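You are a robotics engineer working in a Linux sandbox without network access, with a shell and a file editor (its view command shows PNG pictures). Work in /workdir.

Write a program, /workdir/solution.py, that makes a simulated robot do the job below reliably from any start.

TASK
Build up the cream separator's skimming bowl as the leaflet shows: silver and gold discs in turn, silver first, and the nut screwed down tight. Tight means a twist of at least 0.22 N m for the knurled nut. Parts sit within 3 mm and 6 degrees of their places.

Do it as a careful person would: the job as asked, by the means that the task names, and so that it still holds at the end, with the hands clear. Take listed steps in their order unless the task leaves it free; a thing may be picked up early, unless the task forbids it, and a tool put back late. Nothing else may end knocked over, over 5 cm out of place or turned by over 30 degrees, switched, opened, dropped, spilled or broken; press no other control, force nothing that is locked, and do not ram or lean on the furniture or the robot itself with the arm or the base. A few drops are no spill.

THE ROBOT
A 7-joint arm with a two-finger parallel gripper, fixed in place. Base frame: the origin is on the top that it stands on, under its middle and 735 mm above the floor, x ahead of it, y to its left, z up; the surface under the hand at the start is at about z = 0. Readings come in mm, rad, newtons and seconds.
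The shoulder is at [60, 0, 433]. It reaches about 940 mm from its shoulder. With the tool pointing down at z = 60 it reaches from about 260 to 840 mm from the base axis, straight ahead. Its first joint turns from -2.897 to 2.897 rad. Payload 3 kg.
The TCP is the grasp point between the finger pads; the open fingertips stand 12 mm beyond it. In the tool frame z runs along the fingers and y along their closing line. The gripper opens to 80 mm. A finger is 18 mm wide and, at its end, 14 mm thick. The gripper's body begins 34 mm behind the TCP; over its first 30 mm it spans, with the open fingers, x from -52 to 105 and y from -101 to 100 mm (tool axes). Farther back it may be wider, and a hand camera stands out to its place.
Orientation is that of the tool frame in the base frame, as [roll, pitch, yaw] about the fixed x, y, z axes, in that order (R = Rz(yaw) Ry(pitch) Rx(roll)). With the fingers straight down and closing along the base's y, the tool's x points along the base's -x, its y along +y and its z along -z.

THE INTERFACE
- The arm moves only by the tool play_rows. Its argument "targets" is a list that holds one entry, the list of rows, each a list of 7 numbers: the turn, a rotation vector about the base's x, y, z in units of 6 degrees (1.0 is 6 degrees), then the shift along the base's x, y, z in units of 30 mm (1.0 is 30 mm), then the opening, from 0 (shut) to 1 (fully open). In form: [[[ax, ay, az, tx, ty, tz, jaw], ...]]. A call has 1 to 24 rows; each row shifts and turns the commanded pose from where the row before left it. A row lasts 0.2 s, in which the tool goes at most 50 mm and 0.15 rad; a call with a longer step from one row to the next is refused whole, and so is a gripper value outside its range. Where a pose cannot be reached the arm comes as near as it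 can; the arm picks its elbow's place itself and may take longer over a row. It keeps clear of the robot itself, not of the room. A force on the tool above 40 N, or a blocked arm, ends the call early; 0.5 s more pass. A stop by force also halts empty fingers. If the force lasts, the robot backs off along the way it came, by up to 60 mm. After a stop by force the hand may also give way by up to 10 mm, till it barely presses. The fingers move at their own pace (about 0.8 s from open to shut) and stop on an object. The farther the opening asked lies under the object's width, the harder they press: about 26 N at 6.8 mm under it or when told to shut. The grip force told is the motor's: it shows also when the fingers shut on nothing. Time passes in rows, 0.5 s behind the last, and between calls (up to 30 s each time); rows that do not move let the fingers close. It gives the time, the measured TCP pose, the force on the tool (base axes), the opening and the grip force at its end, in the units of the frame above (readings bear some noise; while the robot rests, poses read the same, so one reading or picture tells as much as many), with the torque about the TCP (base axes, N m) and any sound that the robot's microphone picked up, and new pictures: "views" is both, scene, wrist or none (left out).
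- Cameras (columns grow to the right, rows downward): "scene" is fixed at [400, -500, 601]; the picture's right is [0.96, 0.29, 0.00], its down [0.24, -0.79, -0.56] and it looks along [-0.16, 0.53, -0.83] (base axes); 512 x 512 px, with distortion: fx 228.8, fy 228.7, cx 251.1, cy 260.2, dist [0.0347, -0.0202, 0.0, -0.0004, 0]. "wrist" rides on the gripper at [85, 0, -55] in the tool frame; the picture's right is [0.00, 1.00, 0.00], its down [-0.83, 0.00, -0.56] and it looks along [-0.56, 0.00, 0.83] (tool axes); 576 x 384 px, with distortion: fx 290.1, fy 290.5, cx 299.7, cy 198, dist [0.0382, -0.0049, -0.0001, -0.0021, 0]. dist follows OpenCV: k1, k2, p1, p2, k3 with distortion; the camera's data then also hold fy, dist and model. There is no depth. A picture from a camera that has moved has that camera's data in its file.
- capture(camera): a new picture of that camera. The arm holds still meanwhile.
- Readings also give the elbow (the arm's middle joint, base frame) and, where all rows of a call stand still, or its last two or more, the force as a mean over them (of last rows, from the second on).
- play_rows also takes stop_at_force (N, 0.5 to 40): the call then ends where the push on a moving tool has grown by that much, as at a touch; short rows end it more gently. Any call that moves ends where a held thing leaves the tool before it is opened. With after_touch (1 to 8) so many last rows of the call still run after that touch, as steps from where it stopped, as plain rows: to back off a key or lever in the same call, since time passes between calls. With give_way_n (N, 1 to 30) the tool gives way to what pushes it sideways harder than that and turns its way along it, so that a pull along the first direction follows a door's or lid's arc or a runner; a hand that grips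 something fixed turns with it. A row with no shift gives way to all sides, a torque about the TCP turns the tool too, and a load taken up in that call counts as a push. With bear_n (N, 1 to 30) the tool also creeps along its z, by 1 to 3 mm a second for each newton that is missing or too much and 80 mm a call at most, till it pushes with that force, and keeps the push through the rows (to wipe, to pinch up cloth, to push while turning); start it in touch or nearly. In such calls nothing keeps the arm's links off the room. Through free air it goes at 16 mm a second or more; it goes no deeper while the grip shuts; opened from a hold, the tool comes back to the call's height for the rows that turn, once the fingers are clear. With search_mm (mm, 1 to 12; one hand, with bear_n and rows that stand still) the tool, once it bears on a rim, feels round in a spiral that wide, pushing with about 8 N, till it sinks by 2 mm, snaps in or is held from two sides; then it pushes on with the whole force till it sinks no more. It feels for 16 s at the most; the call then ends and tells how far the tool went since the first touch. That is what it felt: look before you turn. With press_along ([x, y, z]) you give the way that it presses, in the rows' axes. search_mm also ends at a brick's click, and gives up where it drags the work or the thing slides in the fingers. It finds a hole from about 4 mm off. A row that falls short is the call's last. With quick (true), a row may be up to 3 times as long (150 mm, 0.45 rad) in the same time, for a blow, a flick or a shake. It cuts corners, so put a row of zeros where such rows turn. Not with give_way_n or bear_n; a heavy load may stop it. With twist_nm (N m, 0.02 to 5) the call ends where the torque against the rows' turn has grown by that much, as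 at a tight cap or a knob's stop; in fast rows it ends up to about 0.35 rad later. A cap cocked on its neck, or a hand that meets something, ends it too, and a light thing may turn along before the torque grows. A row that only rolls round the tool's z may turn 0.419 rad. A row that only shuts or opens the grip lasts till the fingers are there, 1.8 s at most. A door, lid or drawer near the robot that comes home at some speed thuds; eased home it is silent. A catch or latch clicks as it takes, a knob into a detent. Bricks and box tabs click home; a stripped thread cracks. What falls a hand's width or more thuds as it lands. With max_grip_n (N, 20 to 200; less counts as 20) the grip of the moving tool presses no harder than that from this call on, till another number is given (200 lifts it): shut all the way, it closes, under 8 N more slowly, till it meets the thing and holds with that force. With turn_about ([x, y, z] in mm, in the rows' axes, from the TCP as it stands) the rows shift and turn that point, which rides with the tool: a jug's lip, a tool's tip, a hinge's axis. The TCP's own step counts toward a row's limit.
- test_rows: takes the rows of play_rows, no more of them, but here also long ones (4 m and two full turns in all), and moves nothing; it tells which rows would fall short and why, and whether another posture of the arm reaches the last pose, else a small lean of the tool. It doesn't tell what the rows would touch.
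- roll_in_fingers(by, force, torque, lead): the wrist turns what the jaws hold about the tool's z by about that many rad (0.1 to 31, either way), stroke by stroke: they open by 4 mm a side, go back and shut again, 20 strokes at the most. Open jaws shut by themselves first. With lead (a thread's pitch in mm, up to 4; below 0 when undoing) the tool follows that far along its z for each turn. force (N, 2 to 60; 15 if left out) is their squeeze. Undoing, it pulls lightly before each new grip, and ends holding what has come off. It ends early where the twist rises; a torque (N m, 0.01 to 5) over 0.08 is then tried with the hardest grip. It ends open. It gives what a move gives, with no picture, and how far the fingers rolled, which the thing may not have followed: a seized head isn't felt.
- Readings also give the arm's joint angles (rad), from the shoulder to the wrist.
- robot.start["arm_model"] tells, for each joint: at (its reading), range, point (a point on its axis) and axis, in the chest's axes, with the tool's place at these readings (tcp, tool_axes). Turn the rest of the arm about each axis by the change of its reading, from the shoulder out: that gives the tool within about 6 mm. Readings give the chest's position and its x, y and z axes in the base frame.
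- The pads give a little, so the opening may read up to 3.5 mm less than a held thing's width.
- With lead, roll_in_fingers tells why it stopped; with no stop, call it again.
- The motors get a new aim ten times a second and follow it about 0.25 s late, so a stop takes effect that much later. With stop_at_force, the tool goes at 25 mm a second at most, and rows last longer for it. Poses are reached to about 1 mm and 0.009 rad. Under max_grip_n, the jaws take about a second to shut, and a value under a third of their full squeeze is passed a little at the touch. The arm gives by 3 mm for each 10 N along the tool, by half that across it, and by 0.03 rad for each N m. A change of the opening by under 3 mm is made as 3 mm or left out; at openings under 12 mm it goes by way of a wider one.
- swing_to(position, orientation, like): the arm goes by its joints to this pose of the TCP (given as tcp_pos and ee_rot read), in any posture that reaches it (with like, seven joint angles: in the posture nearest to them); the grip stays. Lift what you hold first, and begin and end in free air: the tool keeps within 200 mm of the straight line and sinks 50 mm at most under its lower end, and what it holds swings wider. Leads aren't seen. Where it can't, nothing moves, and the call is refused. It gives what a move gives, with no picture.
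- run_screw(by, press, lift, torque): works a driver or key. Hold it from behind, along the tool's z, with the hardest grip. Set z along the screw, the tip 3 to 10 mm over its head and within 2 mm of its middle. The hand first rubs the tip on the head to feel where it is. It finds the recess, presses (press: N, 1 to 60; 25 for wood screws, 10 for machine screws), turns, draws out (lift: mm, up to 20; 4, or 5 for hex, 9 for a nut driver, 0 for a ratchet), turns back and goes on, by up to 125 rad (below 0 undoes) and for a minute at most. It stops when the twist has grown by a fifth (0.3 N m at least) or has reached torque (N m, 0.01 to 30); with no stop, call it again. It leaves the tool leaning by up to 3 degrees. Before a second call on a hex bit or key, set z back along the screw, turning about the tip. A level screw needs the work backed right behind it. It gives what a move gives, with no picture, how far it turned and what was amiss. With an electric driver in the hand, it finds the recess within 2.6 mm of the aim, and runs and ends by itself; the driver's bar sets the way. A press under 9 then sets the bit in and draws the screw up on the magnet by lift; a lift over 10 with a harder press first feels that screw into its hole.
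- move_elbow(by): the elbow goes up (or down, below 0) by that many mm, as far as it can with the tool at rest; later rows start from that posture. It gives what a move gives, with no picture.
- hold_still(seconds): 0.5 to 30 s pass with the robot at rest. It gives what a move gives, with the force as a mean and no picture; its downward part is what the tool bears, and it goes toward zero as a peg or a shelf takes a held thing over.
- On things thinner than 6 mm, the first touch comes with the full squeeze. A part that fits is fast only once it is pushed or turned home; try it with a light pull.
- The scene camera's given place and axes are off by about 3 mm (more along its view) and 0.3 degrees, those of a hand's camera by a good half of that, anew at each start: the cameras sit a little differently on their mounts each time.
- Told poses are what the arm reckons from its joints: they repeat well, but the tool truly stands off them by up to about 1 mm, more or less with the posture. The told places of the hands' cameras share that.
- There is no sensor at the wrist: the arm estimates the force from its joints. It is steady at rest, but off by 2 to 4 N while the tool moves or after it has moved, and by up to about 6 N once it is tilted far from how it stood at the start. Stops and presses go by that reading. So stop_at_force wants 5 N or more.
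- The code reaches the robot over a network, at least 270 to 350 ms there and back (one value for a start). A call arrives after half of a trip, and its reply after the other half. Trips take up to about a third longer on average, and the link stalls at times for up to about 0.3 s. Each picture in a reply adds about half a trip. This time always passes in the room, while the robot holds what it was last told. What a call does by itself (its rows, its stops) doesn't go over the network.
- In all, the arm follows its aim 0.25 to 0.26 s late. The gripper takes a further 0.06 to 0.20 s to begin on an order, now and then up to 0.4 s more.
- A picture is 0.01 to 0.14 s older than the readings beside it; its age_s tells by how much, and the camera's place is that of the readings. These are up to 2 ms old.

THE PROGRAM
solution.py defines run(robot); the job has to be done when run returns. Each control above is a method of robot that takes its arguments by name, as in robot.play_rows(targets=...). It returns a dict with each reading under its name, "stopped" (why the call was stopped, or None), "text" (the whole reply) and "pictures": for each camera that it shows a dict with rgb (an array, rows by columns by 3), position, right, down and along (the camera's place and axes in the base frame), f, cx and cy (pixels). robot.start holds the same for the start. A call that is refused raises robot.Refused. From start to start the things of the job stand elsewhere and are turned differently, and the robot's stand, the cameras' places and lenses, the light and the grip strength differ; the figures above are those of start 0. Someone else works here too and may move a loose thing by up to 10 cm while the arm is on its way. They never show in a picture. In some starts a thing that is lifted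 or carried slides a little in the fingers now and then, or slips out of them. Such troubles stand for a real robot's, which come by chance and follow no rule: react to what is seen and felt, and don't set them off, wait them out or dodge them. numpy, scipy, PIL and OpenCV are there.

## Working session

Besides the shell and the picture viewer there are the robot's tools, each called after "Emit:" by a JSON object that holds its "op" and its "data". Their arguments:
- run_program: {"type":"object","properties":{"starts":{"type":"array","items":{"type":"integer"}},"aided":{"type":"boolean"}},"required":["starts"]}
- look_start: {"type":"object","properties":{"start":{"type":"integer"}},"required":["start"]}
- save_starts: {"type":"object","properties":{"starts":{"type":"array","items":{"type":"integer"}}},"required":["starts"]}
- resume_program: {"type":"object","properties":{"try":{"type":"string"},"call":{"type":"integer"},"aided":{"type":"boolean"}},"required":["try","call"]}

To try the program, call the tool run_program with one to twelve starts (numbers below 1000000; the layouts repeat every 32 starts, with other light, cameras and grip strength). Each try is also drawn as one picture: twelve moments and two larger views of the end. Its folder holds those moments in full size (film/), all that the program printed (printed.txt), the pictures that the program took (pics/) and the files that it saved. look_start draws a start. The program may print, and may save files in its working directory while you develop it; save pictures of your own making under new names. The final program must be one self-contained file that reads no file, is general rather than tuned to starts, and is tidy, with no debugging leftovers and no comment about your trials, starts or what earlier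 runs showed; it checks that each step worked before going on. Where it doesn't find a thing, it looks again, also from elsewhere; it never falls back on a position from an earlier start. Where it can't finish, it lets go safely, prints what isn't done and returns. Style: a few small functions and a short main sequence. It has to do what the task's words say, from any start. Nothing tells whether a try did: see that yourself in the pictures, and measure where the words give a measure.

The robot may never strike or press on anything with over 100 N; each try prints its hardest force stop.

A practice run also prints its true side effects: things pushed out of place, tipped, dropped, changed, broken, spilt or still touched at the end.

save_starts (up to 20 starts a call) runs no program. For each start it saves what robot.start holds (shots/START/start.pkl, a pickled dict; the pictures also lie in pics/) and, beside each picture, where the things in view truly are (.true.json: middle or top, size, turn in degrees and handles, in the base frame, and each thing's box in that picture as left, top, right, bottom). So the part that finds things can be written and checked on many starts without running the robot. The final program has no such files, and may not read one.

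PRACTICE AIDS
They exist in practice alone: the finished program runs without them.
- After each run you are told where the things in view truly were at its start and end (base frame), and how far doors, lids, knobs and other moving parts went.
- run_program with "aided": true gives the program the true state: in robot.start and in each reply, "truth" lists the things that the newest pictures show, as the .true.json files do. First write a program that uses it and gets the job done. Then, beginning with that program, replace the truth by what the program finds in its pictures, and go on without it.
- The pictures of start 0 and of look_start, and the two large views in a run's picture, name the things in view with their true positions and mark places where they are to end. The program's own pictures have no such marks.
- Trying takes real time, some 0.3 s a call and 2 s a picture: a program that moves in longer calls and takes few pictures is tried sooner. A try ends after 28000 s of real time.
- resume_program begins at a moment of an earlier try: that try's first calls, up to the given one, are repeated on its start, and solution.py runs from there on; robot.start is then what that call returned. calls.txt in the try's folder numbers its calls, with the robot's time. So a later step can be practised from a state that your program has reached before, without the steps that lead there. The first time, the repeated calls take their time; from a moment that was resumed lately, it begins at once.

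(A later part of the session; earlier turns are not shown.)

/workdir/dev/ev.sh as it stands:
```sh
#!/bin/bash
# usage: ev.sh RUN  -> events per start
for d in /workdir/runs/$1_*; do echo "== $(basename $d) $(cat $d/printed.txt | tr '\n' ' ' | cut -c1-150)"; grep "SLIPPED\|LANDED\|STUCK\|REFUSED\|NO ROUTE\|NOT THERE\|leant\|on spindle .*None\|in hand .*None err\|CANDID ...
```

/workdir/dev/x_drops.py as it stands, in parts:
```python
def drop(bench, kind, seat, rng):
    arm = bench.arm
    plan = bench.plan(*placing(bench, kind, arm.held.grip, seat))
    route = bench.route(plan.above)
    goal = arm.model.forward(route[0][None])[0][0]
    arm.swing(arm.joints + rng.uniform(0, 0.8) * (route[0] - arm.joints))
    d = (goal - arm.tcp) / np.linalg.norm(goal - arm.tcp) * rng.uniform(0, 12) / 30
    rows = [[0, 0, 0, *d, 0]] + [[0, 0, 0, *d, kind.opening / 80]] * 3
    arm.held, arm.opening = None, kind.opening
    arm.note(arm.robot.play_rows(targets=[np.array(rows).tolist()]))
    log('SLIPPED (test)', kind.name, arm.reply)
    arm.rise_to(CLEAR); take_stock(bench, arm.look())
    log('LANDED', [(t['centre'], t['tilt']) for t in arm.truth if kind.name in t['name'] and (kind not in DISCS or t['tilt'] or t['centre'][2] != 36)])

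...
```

Emit:
{"op": "run_program", "data": {"starts": [0,2,5,15,25,31], "aided": true}}

```text
start 0: the program crashed; ended at 559 s after 270 calls; force stops 0; side effects: none; picture: runs/031_start0/film.png
truly, at the start (base frame, mm): milk distributor middle [319.0, -349.0, 32.0], turned -85.0 degrees; silver disc middle [675.0, -185.0, 36.0], turned 180.0 degrees; silver disc middle [675.0, -275.0, 36.0], turned 180.0 degrees; silver disc middle [585.0, -185.0, 36.0], turned 180.0 degrees; silver disc middle [585.0, -275.0, 36.0], turned 180.0 degrees; gold disc middle [175.0, -185.0, 36.0], turned 180.0 degrees; gold disc middle [175.0, -275.0, 36.0], turned 180.0 degrees; gold disc middle [85.0, -185.0, 36.0], turned 180.0 degrees; gold disc middle [85.0, -275.0, 36.0], turned 180.0 degrees; top disc middle [278.0, -84.0, 16.0], turned -169.0 degrees; bowl hood middle [387.0, -88.0, 38.0], turned -73.0 degrees; knurled nut middle [458.0, -330.0, 9.0], turned 55.0 degrees; bowl bottom middle [380.0, -230.0, 66.0], turned 180.0 degrees
truly, at the end (base frame, mm): milk distributor middle [295.0, -341.0, 32.0], turned -90.0 degrees; silver disc middle [675.0, -185.0, 36.0], turned 180.0 degrees; silver disc middle [675.0, -275.0, 36.0], turned 180.0 degrees; silver disc middle [517.0, -222.0, 10.0], turned 164.0 degrees; silver disc middle [493.0, -39.0, 10.0], turned 120.0 degrees; gold disc middle [175.0, -185.0, 36.0], turned 180.0 degrees; gold disc middle [175.0, -275.0, 36.0], turned 180.0 degrees; gold disc middle [85.0, -185.0, 36.0], turned 180.0 degrees; gold disc middle [85.0, -275.0, 36.0], turned 180.0 degrees; top disc middle [366.0, -148.0, 16.0], turned 172.0 degrees; bowl hood middle [435.0, -107.0, 38.0], turned -23.0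 degrees; knurled nut middle [355.0, -32.0, 9.0], turned 60.0 degrees; bowl bottom middle [380.0, -230.0, 66.0], turned 180.0 degrees; skimming bowl leaflet middle [378.0, -521.0, 133.0], turned 177.0 degrees
Traceback (most recent call last):
  File "solution.py", line 1088, in run
    bench.posts += p.cylinders(); bench.parts = [o for o in bench.parts if o is not p]; bench.todo.pop()
                                                                                        ~~~~~~~~~~~~~~^^
IndexError: pop from empty list

start 2: the program ran to its end; ended at 1990 s after 676 calls; force stops 0; side effects: none; picture: runs/031_start2/film.png
truly, at the start (base frame, mm): milk distributor middle [110.0, 438.0, 32.0], turned -1.0 degrees; silver disc middle [285.0, 725.0, 36.0], turned -90.0 degrees; silver disc middle [375.0, 725.0, 36.0], turned -90.0 degrees; silver disc middle [285.0, 635.0, 36.0], turned -90.0 degrees; silver disc middle [375.0, 635.0, 36.0], turned -90.0 degrees; gold disc middle [285.0, 225.0, 36.0], turned -90.0 degrees; gold disc middle [375.0, 225.0, 36.0], turned -90.0 degrees; gold disc middle [285.0, 135.0, 36.0], turned -90.0 degrees; gold disc middle [375.0, 135.0, 36.0], turned -90.0 degrees; top disc middle [251.0, 538.0, 16.0], turned -69.0 degrees; bowl hood middle [394.0, 534.0, 38.0], turned 172.0 degrees; knurled nut middle [192.0, 370.0, 9.0], turned 126.0 degrees; bowl bottom middle [330.0, 430.0, 66.0], turned -90.0 degrees; skimming bowl leaflet middle [625.0, 418.0, 133.0], turned -97.0 degrees
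truly, at the end (base frame, mm): milk distributor middle [259.0, 596.0, 24.0], turned 7.0 degrees; silver disc middle [285.0, 725.0, 36.0], turned -90.0 degrees; silver disc middle [375.0, 725.0, 36.0], turned -90.0 degrees; silver disc middle [281.0, 632.0, 40.0], turned -114.0 degrees; silver disc middle [375.0, 636.0, 36.0], turned -124.0 degrees; gold disc middle [285.0, 225.0, 36.0], turned -90.0 degrees; gold disc middle [375.0, 225.0, 36.0], turned -90.0 degrees; gold disc middle [285.0, 135.0, 36.0], turned -90.0 degrees; gold disc middle [375.0, 135.0, 36.0], turned -90.0 degrees; top disc middle [156.0, 330.0, 16.0], turned -117.0 degrees; bowl hood middle [459.0, 484.0, 38.0], turned 158.0 degrees; knurled nut middle [452.0, 360.0, 9.0], turned 4.0 degrees; washing soda tin middle [670.0, -170.0, 65.0], turned -90.0 degrees
hoo+ hoo+ nut+ nut+ top+ top+ dis- sil-

start 5: the program ran to its end; ended at 1099 s after 428 calls; force stops 0; side effects: none; picture: runs/031_start5/film.png
truly, at the start (base frame, mm): milk distributor middle [456.0, 149.0, 32.0], turned -116.0 degrees; silver disc middle [643.0, 240.0, 36.0], turned -135.0 degrees; silver disc middle [707.0, 177.0, 36.0], turned -135.0 degrees; silver disc middle [580.0, 177.0, 36.0], turned -135.0 degrees; silver disc middle [643.0, 113.0, 36.0], turned -135.0 degrees; gold disc middle [290.0, -113.0, 36.0], turned -135.0 degrees; gold disc middle [354.0, -177.0, 36.0], turned -135.0 degrees; gold disc middle [226.0, -177.0, 36.0], turned -135.0 degrees; gold disc middle [290.0, -240.0, 36.0], turned -135.0 degrees; top disc middle [285.0, 65.0, 16.0], turned -55.0 degrees; bowl hood middle [623.0, -18.0, 38.0], turned 111.0 degrees; knurled nut middle [126.0, -188.0, 9.0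], turned -96.0 degrees; bowl bottom middle [467.0, 0.0, 66.0], turned -135.0 degrees; skimming bowl leaflet middle [696.0, -213.0, 133.0], turned -137.0 degrees
truly, at the end (base frame, mm): 
hoo+ hoo- nut- top+ top+ dis+ dis+ sil+ sil+

start 15: the program ran to its end; ended at 1850 s after 617 calls; force stops 0; side effects: none; picture: runs/031_start15/film.png
truly, at the start (base frame, mm): milk distributor middle [462.0, 9.0, 32.0], turned -46.0 degrees; silver disc middle [276.0, 42.0, 36.0], turned 45.0 degrees; silver disc middle [212.0, 106.0, 36.0], turned 45.0 degrees; silver disc middle [339.0, 106.0, 36.0], turned 45.0 degrees; silver disc middle [276.0, 170.0, 36.0], turned 45.0 degrees; gold disc middle [629.0, 396.0, 36.0], turned 45.0 degrees; gold disc middle [566.0, 459.0, 36.0], turned 45.0 degrees; gold disc middle [693.0, 459.0, 36.0], turned 45.0 degrees; gold disc middle [629.0, 523.0, 36.0], turned 45.0 degrees; top disc middle [555.0, 138.0, 16.0], turned -95.0 degrees; bowl hood middle [184.0, 230.0, 38.0], turned -60.0 degrees; knurled nut middle [597.0, 297.0, 9.0], turned -98.0 degrees; skimming bowl leaflet middle [354.0, 564.0, 133.0], turned 34.0 degrees; bowl bottom middle [453.0, 283.0, 66.0], turned 45.0 degrees
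truly, at the end (base frame, mm): 
hoo- nut- top+ top+ dis+ dis- sil+ sil+

start 25: the program ran to its end; ended at 1493 s after 509 calls; force stops 0; side effects: porch sep hood was dropped, not set down; porch sep nut was dropped, not set down; picture: runs/031_start25/film.png
truly, at the start (base frame, mm): milk distributor middle [187.0, 680.0, 32.0], turned -145.0 degrees; silver disc middle [285.0, 775.0, 36.0], turned -90.0 degrees; silver disc middle [375.0, 775.0, 36.0], turned -90.0 degrees; silver disc middle [285.0, 685.0, 36.0], turned -90.0 degrees; silver disc middle [375.0, 685.0, 36.0], turned -90.0 degrees; gold disc middle [285.0, 275.0, 36.0], turned -90.0 degrees; gold disc middle [375.0, 275.0, 36.0], turned -90.0 degrees; gold disc middle [285.0, 185.0, 36.0], turned -90.0 degrees; gold disc middle [375.0, 185.0, 36.0], turned -90.0 degrees; top disc middle [174.0, 463.0, 16.0], turned -161.0 degrees; bowl hood middle [479.0, 515.0, 38.0], turned 32.0 degrees; knurled nut middle [491.0, 393.0, 9.0], turned -134.0 degrees; bowl bottom middle [330.0, 480.0, 66.0], turned -90.0 degrees
truly, at the end (base frame, mm): milk distributor middle [330.0, 643.0, 24.0], turned 124.0 degrees; silver disc middle [285.0, 775.0, 36.0], turned -90.0 degrees; silver disc middle [375.0, 775.0, 36.0], turned -90.0 degrees; silver disc middle [285.0, 685.0, 36.0], turned -90.0 degrees; silver disc middle [376.0, 686.0, 36.0], turned -88.0 degrees; gold disc middle [285.0, 275.0, 36.0], turned -90.0 degrees; gold disc middle [375.0, 275.0, 36.0], turned -90.0 degrees; gold disc middle [285.0, 185.0, 36.0], turned -90.0 degrees; gold disc middle [375.0, 185.0, 36.0], turned -90.0 degrees; top disc middle [465.0, 444.0, 16.0], turned 37.0 degrees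; bowl hood middle [557.0, 741.0, 34.0], turned 40.0 degrees; knurled nut middle [552.0, 510.0, 13.0], turned -52.0 degrees; bowl bottom middle [330.0, 480.0, 66.0], turned -90.0 degrees; skimming bowl leaflet middle [659.0, 514.0, 133.0], turned -92.0 degrees
hoo- nut+ nut- top+ top+ dis- sil-

start 31: the program ran to its end; ended at 4056 s after 1372 calls; force stops 1, the hardest at 40 N; side effects: none; picture: runs/031_start31/film.png
truly, at the start (base frame, mm): milk distributor middle [415.0, 132.0, 32.0], turned 44.0 degrees; silver disc middle [785.0, 382.0, 36.0], turned -135.0 degrees; silver disc middle [849.0, 318.0, 36.0], turned -135.0 degrees; silver disc middle [721.0, 318.0, 36.0], turned -135.0 degrees; silver disc middle [785.0, 255.0, 36.0], turned -135.0 degrees; gold disc middle [431.0, 28.0, 36.0], turned -135.0 degrees; gold disc middle [495.0, -35.0, 36.0], turned -135.0 degrees; gold disc middle [368.0, -35.0, 36.0], turned -135.0 degrees; gold disc middle [431.0, -99.0, 36.0], turned -135.0 degrees; top disc middle [421.0, 231.0, 16.0], turned -43.0 degrees; bowl hood middle [709.0, 72.0, 38.0], turned 0.0 degrees; knurled nut middle [341.0, 102.0, 9.0], turned -152.0 degrees; bowl bottom middle [608.0, 141.0, 66.0], turned -135.0 degrees; skimming bowl leaflet middle [847.0, -46.0, 133.0], turned -138.0 degrees
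truly, at the end (base frame, mm): milk distributor middle [467.0, 224.0, 18.0], turned 69.0 degrees; silver disc middle [785.0, 382.0, 36.0], turned -135.0 degrees; silver disc middle [849.0, 318.0, 36.0], turned -135.0 degrees; silver disc middle [680.0, 242.0, 10.0], turned 74.0 degrees; silver disc middle [785.0, 255.0, 36.0], turned -135.0 degrees; gold disc middle [431.0, 28.0, 36.0], turned -135.0 degrees; gold disc middle [495.0, -35.0, 36.0], turned -135.0 degrees; gold disc middle [368.0, -35.0, 36.0], turned -135.0 degrees; gold disc middle [431.0, -99.0, 36.0], turned -135.0 degrees; top disc middle [448.0, 303.0, 16.0], turned -115.0 degrees; bowl hood middle [737.0, 88.0, 38.0], turned -142.0 degrees; knurled nut middle [533.0, 235.0, 9.0], turned -10.0 degrees
hoo+ hoo+ nut+ nut- top- dis- sil-
```

```bash
cd /workdir; dev/ev.sh 031 150 | grep -v "CANDIDATE.* 0\.[012][0-9]$" | grep -v "in hand" | sed 's/F\[[^]]*\]//; s/SLIPPED (test)/DROP/'
```

```text
== 031_start0 Traceback (most recent call last):   File "<frozen runpy>", line 203, in _run_module_as_main   File "<frozen runpy>", line 88, in _run_code   File "/o
80 DROP hood at [400.6, -168.9, 209.6]  w55.2  ['heard: thud']
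81 LANDED (((441.00 36.00 36.00) 90))
85 CANDIDATE hood [449.3 62.67 42.04] 114 240 0.83
102 FALLEN hood [444.3 57.67 42.04] 114 244 0.73 (bowl hood (435.00 39.00 36.00) 90 (-4.00 75.00))
112 WAY hood 114 -> 15 tilts -30 69 [457.3 -45.85 0.0]
125 TAKEN at [442.5, 54.4, 49.5]  w69.5   [442.54 54.08 48.97]
127 REFUSED [450.4 -48.71 124.44] [-0.45 0.5 0.0 2.74 2.33 1.27 -0.07] from [0.12 0.26 -0.0 2.64 1.71 0.44 -2.66]
127 REFUSED [457.3 -53.32 124.44] [-0.52 0.67 0.0 2.22 0.99 1.34 0.22] from [0.12 0.26 -0.0 2.64 1.71 0.44 -2.66]
127 REFUSED [460.16 -52.75 124.44] [-0.44 0.75 0.0 2.02 0.68 1.48 0.24] from [0.12 0.26 -0.0 2.64 1.71 0.44 -2.66]
140 PUT at [459.6, -39.1, 32.1]  w69.5   [459.24 -38.64 29.44]
178 RESULT ok
180 DROP hood at [447.8, -101.0, 186.8]  w55.5  ['heard: thud']
181 LANDED (((453.00 -89.00 38.00) 0))
197 RESULT ok
220 DROP nut at [443.1, -304.5, 133.9]  w47.5  ['heard: thud']
222 LANDED (((444.00 -305.00 9.00) 0))
238 RESULT ok
241 DROP nut at [422.3, -275.5, 144.3]  w47.6  ['heard: thud']
243 LANDED (((441.00 -337.00 9.00) 0))
259 RESULT ok
304 DROP top disc at [321.8, -111.8, 152.2]  w43.9  ['heard: thud']
306 LANDED (((329.00 -119.00 16.00) 0))
322 RESULT ok
326 DROP top disc at [364.1, -148.0, 157.5]  w44.3  ['heard: thud']
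328 LANDED (((366.00 -148.00 16.00) 0))
346 RESULT ok
370 DROP distributor at [328.7, -338.1, 163.6]  w36.5  ['heard: thud']
372 LANDED (((325.00 -343.00 32.00) 0))
387 RESULT ok
390 DROP distributor at [355.4, -302.1, 183.9]  w36.9  ['heard: thud']
391 LANDED (((337.00 -336.00 32.00) 0))
406 RESULT ok
445 DROP silver disc at [451.7, -272.7, 151.6]  w72.5  ['heard: thud']
447 LANDED (((482.00 -270.00 10.00) 180))
451 CANDIDATE silver disc [481.54 -269.62 20.0] 180 0 0.86
465 FALLEN silver disc [482.54 -270.62 20.0] 180 0 0.81 (silver disc (482.00 -270.00 10.00) 180 (0.00 21.00))
471 WAY silver disc 180 -> 55 tilts -37.50 87.50 [480.77 -57.43 0.0]
483 TAKEN at [485.5, -274.6, 26.6]  w57.7   [485.51 -274.48 26.35]
485 REFUSED [484.76 -50.5 144.35] [0.27 0.91 0.0 1.84 -0.81 1.8 -0.28] from [-0.63 0.74 0.0 1.81 0.18 1.23 -2.97]
499 PUT at [487.0, -52.7, 50.2]  w56.7   [487.11 -52.56 49.35]
553 RESULT ok
556 DROP silver disc at [468.8, -220.0, 150.6]  w72.0  ['heard: thud']
559 LANDED (((517.00 -222.00 10.00) 0) ((493.00 -39.00 10.00) 0))
== 031_start15 hoo- nut- top+ top+ dis+ dis- sil+ sil+ 
83 DROP hood at [368.1, 290.1, 205.0]  w55.5  ['heard: thud']
84 LANDED (((61.00 367.00 34.00) 113))
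117 CANDIDATE hood [57.93 460.44 42.04] 114 320 0.34
193 CANDIDATE hood [57.25 455.38 42.04] 114 320 0.34
278 CANDIDATE hood [59.02 456.7 42.04] 114 320 0.34
307 RESULT fail a hood is not to be found, or cannot be stood up
332 DROP nut at [512.6, 292.6, 144.8]  w48.3  ['heard: thud']
334 LANDED ()
387 RESULT fail no pick
412 DROP top disc at [507.2, 237.3, 174.1]  w44.1  ['heard: thud']
413 LANDED ()
432 RESULT ok
435 DROP top disc at [474.3, 286.6, 200.6]  w44.1  ['heard: thud']
436 LANDED ()
440 CANDIDATE top disc [579.05 124.98 27.78] 115 80 0.67
458 FALLEN top disc [576.05 122.98 27.78] 115 64 0.99 None
467 WAY top disc 115 -> 30 tilts -30 55 [556.23 148.5 0.0]
480 TAKEN at [578.0, 127.0, 35.7]  w57.0   [577.8 126.57 34.71]
495 PUT at [560.8, 153.5, 20.8]  w57.0   [560.86 153.13 19.24]
533 RESULT ok
574 DROP distributor at [478.0, 87.2, 175.1]  w36.9  ['heard: thud']
574 LANDED ()
590 RESULT ok
594 DROP distributor at [489.8, 207.7, 197.0]  w37.2  ['heard: thud']
596 LANDED ()
600 CANDIDATE distributor [482.33 198.87 16.64] 105 0 0.39
617 FALLEN distributor [470.33 194.87 16.64] 105 200 0.55 None
641 FALLEN distributor [471.3 195.3 16.64] 105 200 0.54 None
663 FALLEN distributor [470.4 194.9 16.64] 105 200 0.55 None
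686 FALLEN distributor [470.6 195.1 16.64] 105 196 0.56 None
708 FALLEN distributor [470.7 194.9 16.64] 105 200 0.55 None
717 CANDIDATE distributor [469.45 197.77 16.64] 105 192 0.43
735 FALLEN distributor [470.45 194.77 16.64] 105 196 0.61 None
757 FALLEN distributor [470.1 195.4 16.64] 105 196 0.61 None
778 FALLEN distributor [470.3 195.3 16.64] 105 196 0.61 None
800 FALLEN distributor [470.2 195.1 16.64] 105 196 0.61 None
821 FALLEN distributor [470.2 194.9 16.64] 105 200 0.61 None
843 CANDIDATE distributor [568.72 737.81 16.64] 105 272 0.48
849 CANDIDATE distributor [50.63 444.24 16.64] 105 192 0.76
855 CANDIDATE distributor [464.43 198.97 16.64] 105 208 0.35
869 FALLEN distributor [470.43 194.97 16.64] 105 196 0.62 None
891 FALLEN distributor [470.2 194.8 16.64] 105 196 0.62 None
913 FALLEN distributor [470.3 194.7 16.64] 105 200 0.63 None
935 FALLEN distributor [470.1 194.8 16.64] 105 196 0.63 None
958 FALLEN distributor [469.9 194.6 16.64] 105 200 0.62 None
972 CANDIDATE distributor [811.33 949.38 16.64] 105 304 0.33
987 CANDIDATE distributor [481.4 201.77 16.64] 105 0 0.39
1001 FALLEN distributor [470.4 194.77 16.64] 105 196 0.56 None
1023 FALLEN distributor [470.4 194.9 16.64] 105 196 0.55 None
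1046 FALLEN distributor [471.1 195.0 16.64] 105 196 0.56 None
1068 FALLEN distributor [470.9 195.2 16.64] 105 196 0.56 None
1090 FALLEN distributor [471.0 195.1 16.64] 105 196 0.56 None
1099 CANDIDATE distributor [468.19 196.54 16.64] 105 192 0.45
1119 FALLEN distributor [470.19 195.54 16.64] 105 196 0.63 None
1142 FALLEN distributor [470.2 194.6 16.64] 105 200 0.62 None
1163 FALLEN distributor [470.3 194.8 16.64] 105 200 0.62 None
1185 FALLEN distributor [470.2 194.1 16.64] 105 200 0.62 None
1207 FALLEN distributor [470.0 194.6 16.64] 105 200 0.62 None
1218 CANDIDATE distributor [485.21 201.18 16.64] 105 192 0.74
1232 FALLEN distributor [470.21 195.18 16.64] 105 196 0.54 None
1254 FALLEN distributor [470.1 194.4 16.64] 105 200 0.54 None
1275 FALLEN distributor [470.1 195.2 16.64] 105 196 0.54 None
1297 FALLEN distributor [470.7 194.9 16.64] 105 200 0.54 None
1318 FALLEN distributor [470.6 195.1 16.64] 105 196 0.55 None
1338 CANDIDATE distributor [81.54 435.48 40.0] 0 0 0.78
1362 CANDIDATE distributor [822.25 940.37 16.64] 105 304 0.51
1384 CANDIDATE distributor [483.43 197.0 16.64] 105 0 0.42
1400 FALLEN distributor [470.43 195.0 16.64] 105 196 0.55 None
1422 FALLEN distributor [470.7 195.0 16.64] 105 200 0.55 None
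1444 FALLEN distributor [470.3 194.8 16.64] 105 196 0.55 None
1466 FALLEN distributor [470.1 194.8 16.64] 105 196 0.56 None
1487 FALLEN distributor [471.1 195.6 16.64] 105 196 0.55 None
1497 CANDIDATE distributor [466.53 195.21 16.64] 105 192 0.43
1512 FALLEN distributor [469.53 195.21 16.64] 105 196 0.62 None
1534 FALLEN distributor [470.7 195.5 16.64] 105 196 0.62 None
1557 FALLEN distributor [469.8 194.7 16.64] 105 196 0.62 None
1578 FALLEN distributor [469.8 194.8 16.64] 105 200 0.62 None
1600 FALLEN distributor [469.7 195.0 16.64] 105 196 0.62 None
1628 CANDIDATE distributor [82.83 436.91 40.0] 0 0 0.77
1633 CANDIDATE distributor [474.62 198.71 16.64] 105 208 0.36
1649 FALLEN distributor [470.62 195.71 16.64] 105 196 0.58 None
1671 FALLEN distributor [470.5 195.2 16.64] 105 196 0.57 None
1692 FALLEN distributor [470.8 195.2 16.64] 105 196 0.59 None
1713 FALLEN distributor [470.7 195.1 16.64] 105 196 0.58 None
1734 FALLEN distributor [470.9 195.5 16.64] 105 196 0.58 None
1757 RESULT fail a distributor is not to be found, or cannot be stood up
1780 DROP silver disc at [367.6, 235.1, 139.5]  w71.8  ['heard: thud']
1783 LANDED ()
1804 RESULT ok
1807 DROP silver disc at [395.1, 250.4, 140.0]  w73.0  ['heard: thud']
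1809 LANDED ()
1832 RESULT ok
== 031_start2 hoo+ hoo+ nut+ nut+ top+ top+ dis- sil- 
81 DROP hood at [370.8, 492.9, 204.5]  w55.4  ['heard: thud']
82 LANDED (((446.00 506.00 34.00) 115))
86 CANDIDATE hood [456.3 492.34 42.04] 114 128 0.61
103 FALLEN hood [456.3 490.34 42.04] 114 120 0.74 (bowl hood (446.00 506.00 34.00) 115 (-27.00 95.00))
113 WAY hood 114 -> 15 tilts 55 -44 [157.89 530.78 0.0]
126 TAKEN at [453.3, 495.7, 47.8]  w69.7   [453.03 496.01 46.63]
140 PUT at [160.1, 535.6, 32.2]  w69.7   [160.02 535.92 32.33]
182 RESULT ok
186 DROP hood at [264.2, 491.6, 208.1]  w55.9  ['heard: thud']
187 LANDED (((209.00 420.00 34.00) 115))
191 CANDIDATE hood [229.91 424.44 42.04] 114 208 0.51
209 FALLEN hood [225.91 428.44 42.04] 114 212 0.65 (bowl hood (209.00 420.00 34.00) 115 (-23.00 90.00))
219 WAY hood 114 -> 15 tilts 55 -44 [172.43 552.53 0.0]
232 TAKEN at [220.3, 425.1, 47.8]  w70.8   [220.36 424.96 46.63]
249 PUT at [177.7, 551.8, 33.3]  w70.8   [177.93 551.81 32.33]
289 RESULT ok
331 DROP nut at [250.9, 401.0, 135.1]  w47.2  ['heard: thud']
334 LANDED (((235.00 386.00 16.00) 90))
337 CANDIDATE nut [236.87 388.56 16.7] 90 304 0.70
355 FALLEN nut [235.87 389.56 16.7] 90 296 0.75 (knurled nut (235.00 386.00 16.00) 90 (-5.00 37.00))
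382 FALLEN nut [235.7 388.8 16.7] 90 300 0.76 (knurled nut (235.00 386.00 16.00) 90 (-5.00 37.00))
406 FALLEN nut [234.9 388.7 16.7] 90 304 0.78 (knurled nut (235.00 386.00 16.00) 90 (-5.00 37.00))
406 WAY nut 90 -> 90 tilts 20 20 [172.43 552.53 0.0]
427 TAKEN at [233.5, 391.2, 25.4]  w33.5   [233.37 390.97 24.22]
437 PUT at [169.5, 553.4, 25.3]  w33.5   [169.9 553.58 24.22]
459 FALLEN nut [173.7 552.5 16.7] 90 336 0.80 (knurled nut (174.00 551.00 16.00) 90 (-5.00 37.00))
468 WAY nut 90 -> 10 tilts 45 -35 [172.43 552.53 0.0]
481 TAKEN at [178.6, 550.4, 23.5]  w33.6   [178.87 550.2 22.36]
496 PUT at [176.7, 551.8, 16.0]  w33.6   [176.97 551.94 15.36]
536 RESULT ok
539 DROP nut at [239.6, 511.8, 130.7]  w47.2  ['heard: thud']
542 LANDED (((222.00 522.00 9.00) 0))
609 RESULT ok
660 DROP top disc at [259.6, 556.3, 145.1]  w44.1  ['heard: thud']
662 LANDED (((279.00 566.00 16.00) 0))
679 RESULT ok
682 DROP top disc at [315.7, 503.7, 169.5]  w44.0  ['heard: thud']
682 LANDED (((312.00 562.00 16.00) 0))
699 RESULT ok
737 DROP distributor at [235.6, 455.0, 192.0]  w37.0  ['heard: thud']
739 LANDED (((259.00 596.00 24.00) 93))
758 CANDIDATE distributor [258.53 598.79 16.64] 105 96 0.59
776 FALLEN distributor [261.53 602.79 16.64] 105 96 0.40 (milk distributor (259.00 596.00 24.00) 93 (-14.00 62.00))
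785 CANDIDATE distributor [261.3 605.21 16.64] 105 96 0.49
802 FALLEN distributor [261.3 603.21 16.64] 105 96 0.42 (milk distributor (259.00 596.00 24.00) 93 (-14.00 62.00))
825 FALLEN distributor [261.5 602.0 16.64] 105 96 0.43 (milk distributor (259.00 596.00 24.00) 93 (-14.00 62.00))
847 FALLEN distributor [261.7 602.2 16.64] 105 96 0.43 (milk distributor (259.00 596.00 24.00) 93 (-14.00 62.00))
869 FALLEN distributor [261.7 602.5 16.64] 105 96 0.43 (milk distributor (259.00 596.00 24.00) 93 (-14.00 62.00))
891 FALLEN distributor [261.6 602.5 16.64] 105 96 0.42 (milk distributor (259.00 596.00 24.00) 93 (-14.00 62.00))
913 CANDIDATE distributor [250.83 605.78 16.64] 105 96 0.52
928 FALLEN distributor [261.83 601.78 16.64] 105 96 0.43 (milk distributor (259.00 596.00 24.00) 93 (-14.00 62.00))
950 FALLEN distributor [262.4 602.7 16.64] 105 96 0.43 (milk distributor (259.00 596.00 24.00) 93 (-14.00 62.00))
973 FALLEN distributor [262.7 602.0 16.64] 105 96 0.43 (milk distributor (259.00 596.00 24.00) 93 (-14.00 62.00))
995 FALLEN distributor [261.9 602.2 16.64] 105 96 0.44 (milk distributor (259.00 596.00 24.00) 93 (-14.00 62.00))
1018 FALLEN distributor [261.9 602.4 16.64] 105 96 0.43 (milk distributor (259.00 596.00 24.00) 93 (-14.00 62.00))
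1036 CANDIDATE distributor [559.51 -293.27 16.64] 105 160 0.46
1053 FALLEN distributor [425.51 -343.27 40.0] 0 0 0.09 None
1086 CANDIDATE distributor [254.24 600.84 16.64] 105 96 0.62
1106 FALLEN distributor [262.24 602.84 16.64] 105 96 0.41 (milk distributor (259.00 596.00 24.00) 93 (-14.00 62.00))
1128 FALLEN distributor [262.3 603.0 16.64] 105 96 0.40 (milk distributor (259.00 596.00 24.00) 93 (-14.00 62.00))
1151 FALLEN distributor [262.1 603.0 16.64] 105 96 0.40 (milk distributor (259.00 596.00 24.00) 93 (-14.00 62.00))
1161 CANDIDATE distributor [264.68 602.74 16.64] 105 96 0.50
1181 FALLEN distributor [261.68 602.74 16.64] 105 96 0.41 (milk distributor (259.00 596.00 24.00) 93 (-14.00 62.00))
1203 FALLEN distributor [261.9 602.6 16.64] 105 96 0.41 (milk distributor (259.00 596.00 24.00) 93 (-14.00 62.00))
1225 FALLEN distributor [262.0 603.0 16.64] 105 96 0.42 (milk distributor (259.00 596.00 24.00) 93 (-14.00 62.00))
1247 FALLEN distributor [261.8 602.8 16.64] 105 96 0.42 (milk distributor (259.00 596.00 24.00) 93 (-14.00 62.00))
1269 FALLEN distributor [259.6 602.7 16.64] 105 100 0.40 (milk distributor (259.00 596.00 24.00) 93 (-14.00 62.00))
1290 CANDIDATE distributor [252.26 606.0 16.64] 105 96 0.62
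1304 FALLEN distributor [262.26 602.0 16.64] 105 96 0.43 (milk distributor (259.00 596.00 24.00) 93 (-14.00 62.00))
1326 FALLEN distributor [262.3 602.7 16.64] 105 96 0.43 (milk distributor (259.00 596.00 24.00) 93 (-14.00 62.00))
1348 FALLEN distributor [262.5 602.5 16.64] 105 96 0.43 (milk distributor (259.00 596.00 24.00) 93 (-14.00 62.00))
1370 FALLEN distributor [262.5 601.8 16.64] 105 96 0.43 (milk distributor (259.00 596.00 24.00) 93 (-14.00 62.00))
1392 FALLEN distributor [262.4 602.2 16.64] 105 96 0.42 (milk distributor (259.00 596.00 24.00) 93 (-14.00 62.00))
1401 CANDIDATE distributor [503.48 1160.09 16.64] 105 192 0.38
1436 CANDIDATE distributor [258.09 597.9 16.64] 105 96 0.63
1453 FALLEN distributor [262.09 602.9 16.64] 105 96 0.40 (milk distributor (259.00 596.00 24.00) 93 (-14.00 62.00))
1464 CANDIDATE distributor [263.59 604.17 16.64] 105 96 0.51
1480 FALLEN distributor [261.59 602.17 16.64] 105 96 0.42 (milk distributor (259.00 596.00 24.00) 93 (-14.00 62.00))
1502 FALLEN distributor [261.4 602.7 16.64] 105 96 0.42 (milk distributor (259.00 596.00 24.00) 93 (-14.00 62.00))
1524 FALLEN distributor [260.1 602.3 16.64] 105 100 0.41 (milk distributor (259.00 596.00 24.00) 93 (-14.00 62.00))
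1546 FALLEN distributor [259.9 602.6 16.64] 105 100 0.42 (milk distributor (259.00 596.00 24.00) 93 (-14.00 62.00))
1569 FALLEN distributor [261.4 602.6 16.64] 105 96 0.42 (milk distributor (259.00 596.00 24.00) 93 (-14.00 62.00))
1604 RESULT fail a distributor is not to be found, or cannot be stood up
1619 CANDIDATE silver disc [263.32 590.19 20.0] 180 0 0.30
1635 CANDIDATE silver disc [254.31 570.89 0.0] 0 0 0.43
1653 FALLEN silver disc [267.31 591.89 20.0] 180 0 0.18 (milk distributor (259.00 596.00 24.00) 93 (-14.00 62.00))
1689 CANDIDATE silver disc [575.41 -301.07 20.0] 180 0 0.31
1706 FALLEN silver disc [420.41 -341.07 20.0] 180 0 0.03 None
1716 CANDIDATE silver disc [262.84 583.44 0.0] 0 0 0.38
1737 FALLEN silver disc [266.84 589.44 20.0] 180 0 0.19 (milk distributor (259.00 596.00 24.00) 93 (-14.00 62.00))
1763 CANDIDATE silver disc [257.94 575.74 0.0] 0 0 0.46
1784 FALLEN silver disc [266.94 590.74 20.0] 180 0 0.19 (milk distributor (259.00 596.00 24.00) 93 (-14.00 62.00))
1792 CANDIDATE silver disc [276.79 586.74 0.0] 0 0 0.32
1812 FALLEN silver disc [265.79 593.74 20.0] 180 0 0.21 (milk distributor (259.00 596.00 24.00) 93 (-14.00 62.00))
< truncated lines 234-555 >
2928 TAKEN at [677.5, 240.0, 57.1]  w79.0 stopped in row 16: the force on the tool changed by as much as was asked  [676.0 240.14 26.3
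2946 FALLEN silver disc [680.3 240.9 20.0] 180 0 0.79 (silver disc (680.00 242.00 10.00) 180 (0.00 21.00))
2946 WAY silver disc 180 -> 55 tilts -37.50 87.50 [487.46 299.55 0.0]
2959 TAKEN at [676.5, 240.5, 58.4]  w79.0 stopped in row 15: the force on the tool changed by as much as was asked  [675.6 239.64 26.
2978 FALLEN silver disc [680.5 241.3 20.0] 180 0 0.79 (silver disc (680.00 242.00 10.00) 180 (0.00 21.00))
2978 WAY silver disc 180 -> 55 tilts -37.50 87.50 [487.46 299.55 0.0]
2991 TAKEN at [676.2, 240.7, 58.7]  w79.0 stopped in row 15: the force on the tool changed by as much as was asked  [675.8 240.04 26.
3001 CANDIDATE silver disc [681.81 242.39 20.0] 180 0 0.76
3021 FALLEN silver disc [680.81 241.39 20.0] 180 0 0.79 (silver disc (680.00 242.00 10.00) 180 (0.00 21.00))
3021 WAY silver disc 180 -> 55 tilts -37.50 87.50 [487.46 299.55 0.0]
3034 TAKEN at [676.9, 240.3, 58.2]  w79.0 stopped in row 16: the force on the tool changed by as much as was asked  [676.1 240.12 26.3
3052 FALLEN silver disc [680.2 241.1 20.0] 180 0 0.79 (silver disc (680.00 242.00 10.00) 180 (0.00 21.00))
3052 WAY silver disc 180 -> 55 tilts -37.50 87.50 [487.46 299.55 0.0]
3066 TAKEN at [676.6, 240.0, 58.0]  w79.0 stopped in row 16: the force on the tool changed by as much as was asked  [675.5 239.84 26.
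3084 FALLEN silver disc [680.8 241.7 20.0] 180 0 0.79 (silver disc (680.00 242.00 10.00) 180 (0.00 21.00))
3084 WAY silver disc 180 -> 55 tilts -37.50 87.50 [487.46 299.55 0.0]
3097 TAKEN at [676.7, 241.1, 58.1]  w79.0 stopped in row 16: the force on the tool changed by as much as was asked  [676.1 240.44 26
3115 FALLEN silver disc [680.8 240.7 20.0] 180 0 0.78 (silver disc (680.00 242.00 10.00) 180 (0.00 21.00))
3115 WAY silver disc 180 -> 55 tilts -37.50 87.50 [487.46 299.55 0.0]
3128 TAKEN at [677.3, 239.4, 58.1]  w79.0 stopped in row 16: the force on the tool changed by as much as was asked  [676.1 239.44 26.
3146 FALLEN silver disc [680.9 241.7 20.0] 180 0 0.79 (silver disc (680.00 242.00 10.00) 180 (0.00 21.00))
3146 WAY silver disc 180 -> 55 tilts -37.50 87.50 [487.46 299.55 0.0]
3160 TAKEN at [676.6, 240.6, 58.5]  w79.0 stopped in row 15: the force on the tool changed by as much as was asked  [676.2 240.44 26.3
3178 CANDIDATE silver disc [680.34 240.59 20.0] 180 0 0.75
3193 FALLEN silver disc [680.34 241.59 20.0] 180 0 0.79 (silver disc (680.00 242.00 10.00) 180 (0.00 21.00))
3193 WAY silver disc 180 -> 55 tilts -37.50 87.50 [487.46 299.55 0.0]
3206 TAKEN at [675.8, 241.2, 57.8]  w79.0 stopped in row 16: the force on the tool changed by as much as was asked  [675.64 240.33 26.
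3225 FALLEN silver disc [680.5 241.5 20.0] 180 0 0.79 (silver disc (680.00 242.00 10.00) 180 (0.00 21.00))
3225 WAY silver disc 180 -> 55 tilts -37.50 87.50 [487.46 299.55 0.0]
3238 TAKEN at [676.1, 240.4, 58.0]  w79.0 stopped in row 16: the force on the tool changed by as much as was asked  [675.8 240.24 26.3
3257 FALLEN silver disc [681.1 241.7 20.0] 180 0 0.79 (silver disc (680.00 242.00 10.00) 180 (0.00 21.00))
3257 WAY silver disc 180 -> 55 tilts -37.50 87.50 [487.46 299.55 0.0]
3270 TAKEN at [676.7, 240.4, 58.7]  w79.0 stopped in row 15: the force on the tool changed by as much as was asked  [676.4 240.44 26.3
3288 FALLEN silver disc [681.1 241.5 20.0] 180 0 0.79 (silver disc (680.00 242.00 10.00) 180 (0.00 21.00))
3288 WAY silver disc 180 -> 55 tilts -37.50 87.50 [487.46 299.55 0.0]
3302 TAKEN at [676.8, 241.4, 56.8]  w79.0 stopped in row 16: the force on the tool changed by as much as was asked  [676.4 240.24 26.
3320 FALLEN silver disc [680.2 241.7 20.0] 180 0 0.78 (silver disc (680.00 242.00 10.00) 180 (0.00 21.00))
3320 WAY silver disc 180 -> 55 tilts -37.50 87.50 [487.46 299.55 0.0]
3333 TAKEN at [676.4, 240.4, 58.6]  w79.0 stopped in row 15: the force on the tool changed by as much as was asked  [675.5 240.44 26
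3359 CANDIDATE silver disc [679.31 238.95 20.0] 180 0 0.73
3376 FALLEN silver disc [680.31 240.95 20.0] 180 0 0.79 (silver disc (680.00 242.00 10.00) 180 (0.00 21.00))
3376 WAY silver disc 180 -> 55 tilts -37.50 87.50 [487.46 299.55 0.0]
3389 TAKEN at [676.7, 239.9, 58.9]  w79.0 stopped in row 15: the force on the tool changed by as much as was asked  [675.6 239.69 2
3407 FALLEN silver disc [680.5 241.2 20.0] 180 0 0.79 (silver disc (680.00 242.00 10.00) 180 (0.00 21.00))
3407 WAY silver disc 180 -> 55 tilts -37.50 87.50 [487.46 299.55 0.0]
3420 TAKEN at [676.3, 239.8, 58.5]  w79.0 stopped in row 15: the force on the tool changed by as much as was asked  [675.8 239.94 26.3
3438 FALLEN silver disc [681.0 241.6 20.0] 180 0 0.79 (silver disc (680.00 242.00 10.00) 180 (0.00 21.00))
3438 WAY silver disc 180 -> 55 tilts -37.50 87.50 [487.46 299.55 0.0]
3451 TAKEN at [677.0, 240.2, 58.7]  w79.0 stopped in row 15: the force on the tool changed by as much as was asked  [676.3 240.34 26.3
3470 FALLEN silver disc [680.5 241.3 20.0] 180 0 0.79 (silver disc (680.00 242.00 10.00) 180 (0.00 21.00))
3470 WAY silver disc 180 -> 55 tilts -37.50 87.50 [487.46 299.55 0.0]
3483 TAKEN at [676.8, 240.7, 57.2]  w79.0 stopped in row 16: the force on the tool changed by as much as was asked  [675.8 240.04 26.3
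3501 FALLEN silver disc [680.5 241.6 20.0] 180 0 0.79 (silver disc (680.00 242.00 10.00) 180 (0.00 21.00))
3501 WAY silver disc 180 -> 55 tilts -37.50 87.50 [487.46 299.55 0.0]
3514 TAKEN at [677.2, 240.5, 57.2]  w79.0 stopped in row 16: the force on the tool changed by as much as was asked  [675.8 240.34 26.3
3523 CANDIDATE silver disc [679.8 241.15 20.0] 180 0 0.77
3539 FALLEN silver disc [680.8 241.15 20.0] 180 0 0.79 (silver disc (680.00 242.00 10.00) 180 (0.00 21.00))
3539 WAY silver disc 180 -> 55 tilts -37.50 87.50 [487.46 299.55 0.0]
3552 TAKEN at [677.1, 239.9, 58.2]  w79.0 stopped in row 15: the force on the tool changed by as much as was asked  [676.1 239.88 26.3
3570 FALLEN silver disc [681.0 240.9 20.0] 180 0 0.79 (silver disc (680.00 242.00 10.00) 180 (0.00 21.00))
3570 WAY silver disc 180 -> 55 tilts -37.50 87.50 [487.46 299.55 0.0]
3584 TAKEN at [677.2, 239.4, 58.6]  w79.0 stopped in row 15: the force on the tool changed by as much as was asked  [676.3 239.64 26.3
3602 FALLEN silver disc [681.1 241.0 20.0] 180 0 0.78 (silver disc (680.00 242.00 10.00) 180 (0.00 21.00))
3602 WAY silver disc 180 -> 55 tilts -37.50 87.50 [487.46 299.55 0.0]
3615 TAKEN at [677.2, 239.7, 59.4]  w79.0 stopped in row 15: the force on the tool changed by as much as was asked  [676.4 239.74 26.3
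3633 FALLEN silver disc [681.2 241.4 20.0] 180 0 0.79 (silver disc (680.00 242.00 10.00) 180 (0.00 21.00))
3633 WAY silver disc 180 -> 55 tilts -37.50 87.50 [487.46 299.55 0.0]
3647 TAKEN at [678.0, 240.1, 57.8]  w79.0 stopped in row 16: the force on the tool changed by as much as was asked  [676.5 240.14 26.3
3665 FALLEN silver disc [681.1 241.3 20.0] 180 0 0.79 (silver disc (680.00 242.00 10.00) 180 (0.00 21.00))
3665 WAY silver disc 180 -> 55 tilts -37.50 87.50 [487.46 299.55 0.0]
3678 TAKEN at [676.9, 241.0, 59.3]  w79.0 stopped in row 15: the force on the tool changed by as much as was asked  [676.4 240.04 26.
3692 CANDIDATE silver disc [680.79 241.89 20.0] 180 0 0.76
3710 FALLEN silver disc [680.79 240.89 20.0] 180 0 0.79 (silver disc (680.00 242.00 10.00) 180 (0.00 21.00))
3710 WAY silver disc 180 -> 55 tilts -37.50 87.50 [487.46 299.55 0.0]
3723 TAKEN at [677.0, 239.7, 57.5]  w79.0 stopped in row 16: the force on the tool changed by as much as was asked  [676.09 239.63 26
3741 FALLEN silver disc [681.1 240.8 20.0] 180 0 0.79 (silver disc (680.00 242.00 10.00) 180 (0.00 21.00))
3741 WAY silver disc 180 -> 55 tilts -37.50 87.50 [487.46 299.55 0.0]
3754 TAKEN at [678.0, 239.7, 56.2]  w79.0 stopped in row 17: the force on the tool changed by as much as was asked  [676.4 239.54 26.3
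3773 FALLEN silver disc [680.2 240.8 20.0] 180 0 0.78 (silver disc (680.00 242.00 10.00) 180 (0.00 21.00))
3773 WAY silver disc 180 -> 55 tilts -37.50 87.50 [487.46 299.55 0.0]
3786 TAKEN at [675.7, 240.2, 58.8]  w79.0 stopped in row 16: the force on the tool changed by as much as was asked  [675.5 239.54 26
3804 FALLEN silver disc [681.1 241.2 20.0] 180 0 0.79 (silver disc (680.00 242.00 10.00) 180 (0.00 21.00))
3804 WAY silver disc 180 -> 55 tilts -37.50 87.50 [487.46 299.55 0.0]
3817 TAKEN at [676.7, 240.6, 57.5]  w79.0 stopped in row 16: the force on the tool changed by as much as was asked  [676.4 239.94 26.3
3835 FALLEN silver disc [680.9 241.5 20.0] 180 0 0.79 (silver disc (680.00 242.00 10.00) 180 (0.00 21.00))
3835 WAY silver disc 180 -> 55 tilts -37.50 87.50 [487.46 299.55 0.0]
3848 TAKEN at [676.7, 240.2, 58.4]  w79.0 stopped in row 16: the force on the tool changed by as much as was asked  [676.2 240.24 26.
3856 CANDIDATE silver disc [680.35 238.7 20.0] 180 0 0.37
3872 FALLEN silver disc [680.35 241.7 20.0] 180 0 0.79 (silver disc (680.00 242.00 10.00) 180 (0.00 21.00))
3872 WAY silver disc 180 -> 55 tilts -37.50 87.50 [487.46 299.55 0.0]
3884 TAKEN at [676.2, 240.2, 58.7]  w79.0 stopped in row 15: the force on the tool changed by as much as was asked  [675.65 240.44 26
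3902 FALLEN silver disc [680.4 241.5 20.0] 180 0 0.79 (silver disc (680.00 242.00 10.00) 180 (0.00 21.00))
3902 WAY silver disc 180 -> 55 tilts -37.50 87.50 [487.46 299.55 0.0]
3914 TAKEN at [675.9, 240.1, 59.9]  w79.0 stopped in row 14: the force on the tool changed by as much as was asked  [675.7 240.24 26.
3932 FALLEN silver disc [680.3 241.4 20.0] 180 0 0.79 (silver disc (680.00 242.00 10.00) 180 (0.00 21.00))
3932 WAY silver disc 180 -> 55 tilts -37.50 87.50 [487.46 299.55 0.0]
3945 TAKEN at [676.7, 240.7, 57.4]  w79.0 stopped in row 16: the force on the tool changed by as much as was asked  [675.6 240.14 26.3
3963 FALLEN silver disc [681.3 240.9 20.0] 180 0 0.78 (silver disc (680.00 242.00 10.00) 180 (0.00 21.00))
3963 WAY silver disc 180 -> 55 tilts -37.50 87.50 [487.46 299.55 0.0]
3976 TAKEN at [676.7, 239.4, 57.9]  w79.0 stopped in row 16: the force on the tool changed by as much as was asked  [676.6 239.64 26
3994 FALLEN silver disc [680.9 241.4 20.0] 180 0 0.79 (silver disc (680.00 242.00 10.00) 180 (0.00 21.00))
3994 WAY silver disc 180 -> 55 tilts -37.50 87.50 [487.46 299.55 0.0]
4006 TAKEN at [677.4, 240.1, 58.0]  w79.0 stopped in row 15: the force on the tool changed by as much as was asked  [676.2 240.14 26.
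4014 CANDIDATE silver disc [488.0 232.34 0.0] 0 0 0.30
4030 FALLEN silver disc [475.0 221.34 20.0] 180 0 0.19 (milk distributor (467.00 224.00 18.00) 105 (-15.00 51.00))
4056 RESULT fail a silver disc is not to be found, or cannot be stood up
== 031_start5 hoo+ hoo- nut- top+ top+ dis+ dis+ sil+ sil+ 
91 DROP hood at [608.6, -16.4, 177.7]  w55.8  ['heard: thud']
92 LANDED (((613.00 -16.00 38.00) 0))
108 RESULT ok
111 DROP hood at [554.0, -9.8, 205.9]  w55.8  ['heard: thud']
112 LANDED (((697.00 -93.00 34.00) 113))
146 CANDIDATE hood [-102.99 -175.31 58.0] 180 0 0.30
168 FALLEN hood [-18.99 -94.31 42.04] 114 356 0.15 None
351 RESULT fail a hood is not to be found, or cannot be stood up
374 DROP nut at [272.3, -183.8, 124.6]  w48.0  
377 LANDED (((291.00 -199.00 21.00) 0))
392 RESULT fail no pick
415 DROP top disc at [405.7, 40.3, 171.1]  w44.0  ['heard: thud']
416 LANDED (((399.00 54.00 16.00) 0))
433 RESULT ok
436 DROP top disc at [473.6, 43.4, 204.1]  w43.8  ['heard: thud']
437 LANDED (((499.00 186.00 16.00) 180))
441 CANDIDATE top disc [500.78 183.42 32.5] 180 0 0.74
456 FALLEN top disc [499.78 185.42 32.5] 180 0 0.85 (top disc (499.00 186.00 16.00) 180 (0.00 33.00))
465 WAY top disc 180 -> 115 tilts -30 35 [596.57 -54.4 0.0]
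480 TAKEN at [502.7, 187.9, 40.3]  w57.8   [502.95 187.86 39.43]
494 PUT at [599.6, -49.7, 36.6]  w57.8   [598.86 -50.43 34.34]
514 FALLEN top disc [594.5 -51.3 27.78] 115 244 0.96 (top disc (588.00 -64.00 20.00) 116 (-23.00 64.00))
522 WAY top disc 115 -> 30 tilts -30 55 [596.57 -54.4 0.0]
532 TAKEN at [592.8, -54.8, 41.0]  w79.8 stopped in row 5: the force on the tool changed by as much as was asked  [592.75 -54.9 34.71
553 FALLEN top disc [595.3 -51.4 27.78] 115 244 0.97 (top disc (588.00 -64.00 20.00) 116 (-23.00 64.00))
553 WAY top disc 115 -> 30 tilts -30 55 [596.57 -54.4 0.0]
570 TAKEN at [593.5, -55.0, 41.9]  w79.8 stopped in row 4: the force on the tool changed by as much as was asked  [593.55 -55.0 34.7
590 FALLEN top disc [595.2 -51.0 27.78] 115 244 0.97 (top disc (588.00 -64.00 20.00) 116 (-23.00 64.00))
590 WAY top disc 115 -> 30 tilts -30 55 [596.57 -54.4 0.0]
609 TAKEN at [593.6, -54.9, 40.0]  w79.8 stopped in row 6: the force on the tool changed by as much as was asked  [593.45 -54.6 34.71]
629 FALLEN top disc [594.6 -50.8 27.78] 115 244 0.97 (top disc (588.00 -64.00 20.00) 116 (-23.00 64.00))
629 WAY top disc 115 -> 30 tilts -30 55 [596.57 -54.4 0.0]
647 TAKEN at [592.9, -55.1, 39.1]  w79.8 stopped in row 6: the force on the tool changed by as much as was asked  [592.85 -54.4 34.71]
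656 CANDIDATE top disc [594.84 -50.59 27.78] 115 240 0.86
672 FALLEN top disc [593.84 -50.59 27.78] 115 248 0.96 (top disc (588.00 -64.00 20.00) 116 (-23.00 64.00))
672 WAY top disc 115 -> 30 tilts -30 55 [596.57 -54.4 0.0]
690 TAKEN at [592.0, -54.7, 42.9]  w79.8 stopped in row 3: the force on the tool changed by as much as was asked  [592.34 -54.3 34.7
710 FALLEN top disc [594.4 -51.5 27.78] 115 244 0.97 (top disc (588.00 -64.00 20.00) 116 (-23.00 64.00))
710 WAY top disc 115 -> 30 tilts -30 55 [596.57 -54.4 0.0]
730 TAKEN at [593.2, -54.8, 37.7]  w56.8   [592.65 -55.1 34.71]
741 PUT at [600.8, -48.0, 54.7]  w56.8 stopped in row 15: the force on the tool changed by as much as was asked  [600.56 -49.2 19.24]
761 FALLEN top disc [608.8 -35.9 27.78] 115 52 0.98 (top disc (617.00 -24.00 20.00) 116 (-23.00 64.00))
769 WAY top disc 115 -> 30 tilts 55 -30 [596.57 -54.4 0.0]
782 TAKEN at [613.2, -30.5, 33.6]  w57.0   [612.83 -30.74 32.37]
795 PUT at [593.1, -55.9, 22.8]  w57.0   [592.87 -55.93 21.58]
835 RESULT ok
869 SLIPPED distributor at [455.8, 147.9, 110.3]  w0.0 stopped in row 4: the held thing left the tool 
892 DROP distributor at [469.5, 102.0, 176.8]  w36.2  ['heard: thud']
893 LANDED (((413.00 152.00 32.00) 0))
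909 RESULT ok
913 DROP distributor at [471.8, 39.4, 204.7]  w36.8  ['heard: thud']
914 LANDED (((451.00 179.00 32.00) 0))
930 RESULT ok
972 DROP silver disc at [506.8, 43.1, 156.0]  w72.8  
976 LANDED (((557.00 84.00 10.00) 0))
977 WAY silver disc 0 -> 0 tilts -30 -30 [390.69 183.95 0.0]
991 TAKEN at [556.5, 78.8, 15.1]  w56.0   [556.59 79.17 13.89]
1004 PUT at [392.1, 179.7, 15.1]  w56.2   [391.72 180.09 13.89]
1031 SLIPPED silver disc at [391.8, 178.3, 63.0]  w23.5 stopped in row 4: the held thing left the tool 
1053 RESULT ok
1056 DROP silver disc at [465.1, 40.5, 154.6]  w72.5  
1058 LANDED ()
1082 RESULT ok
```

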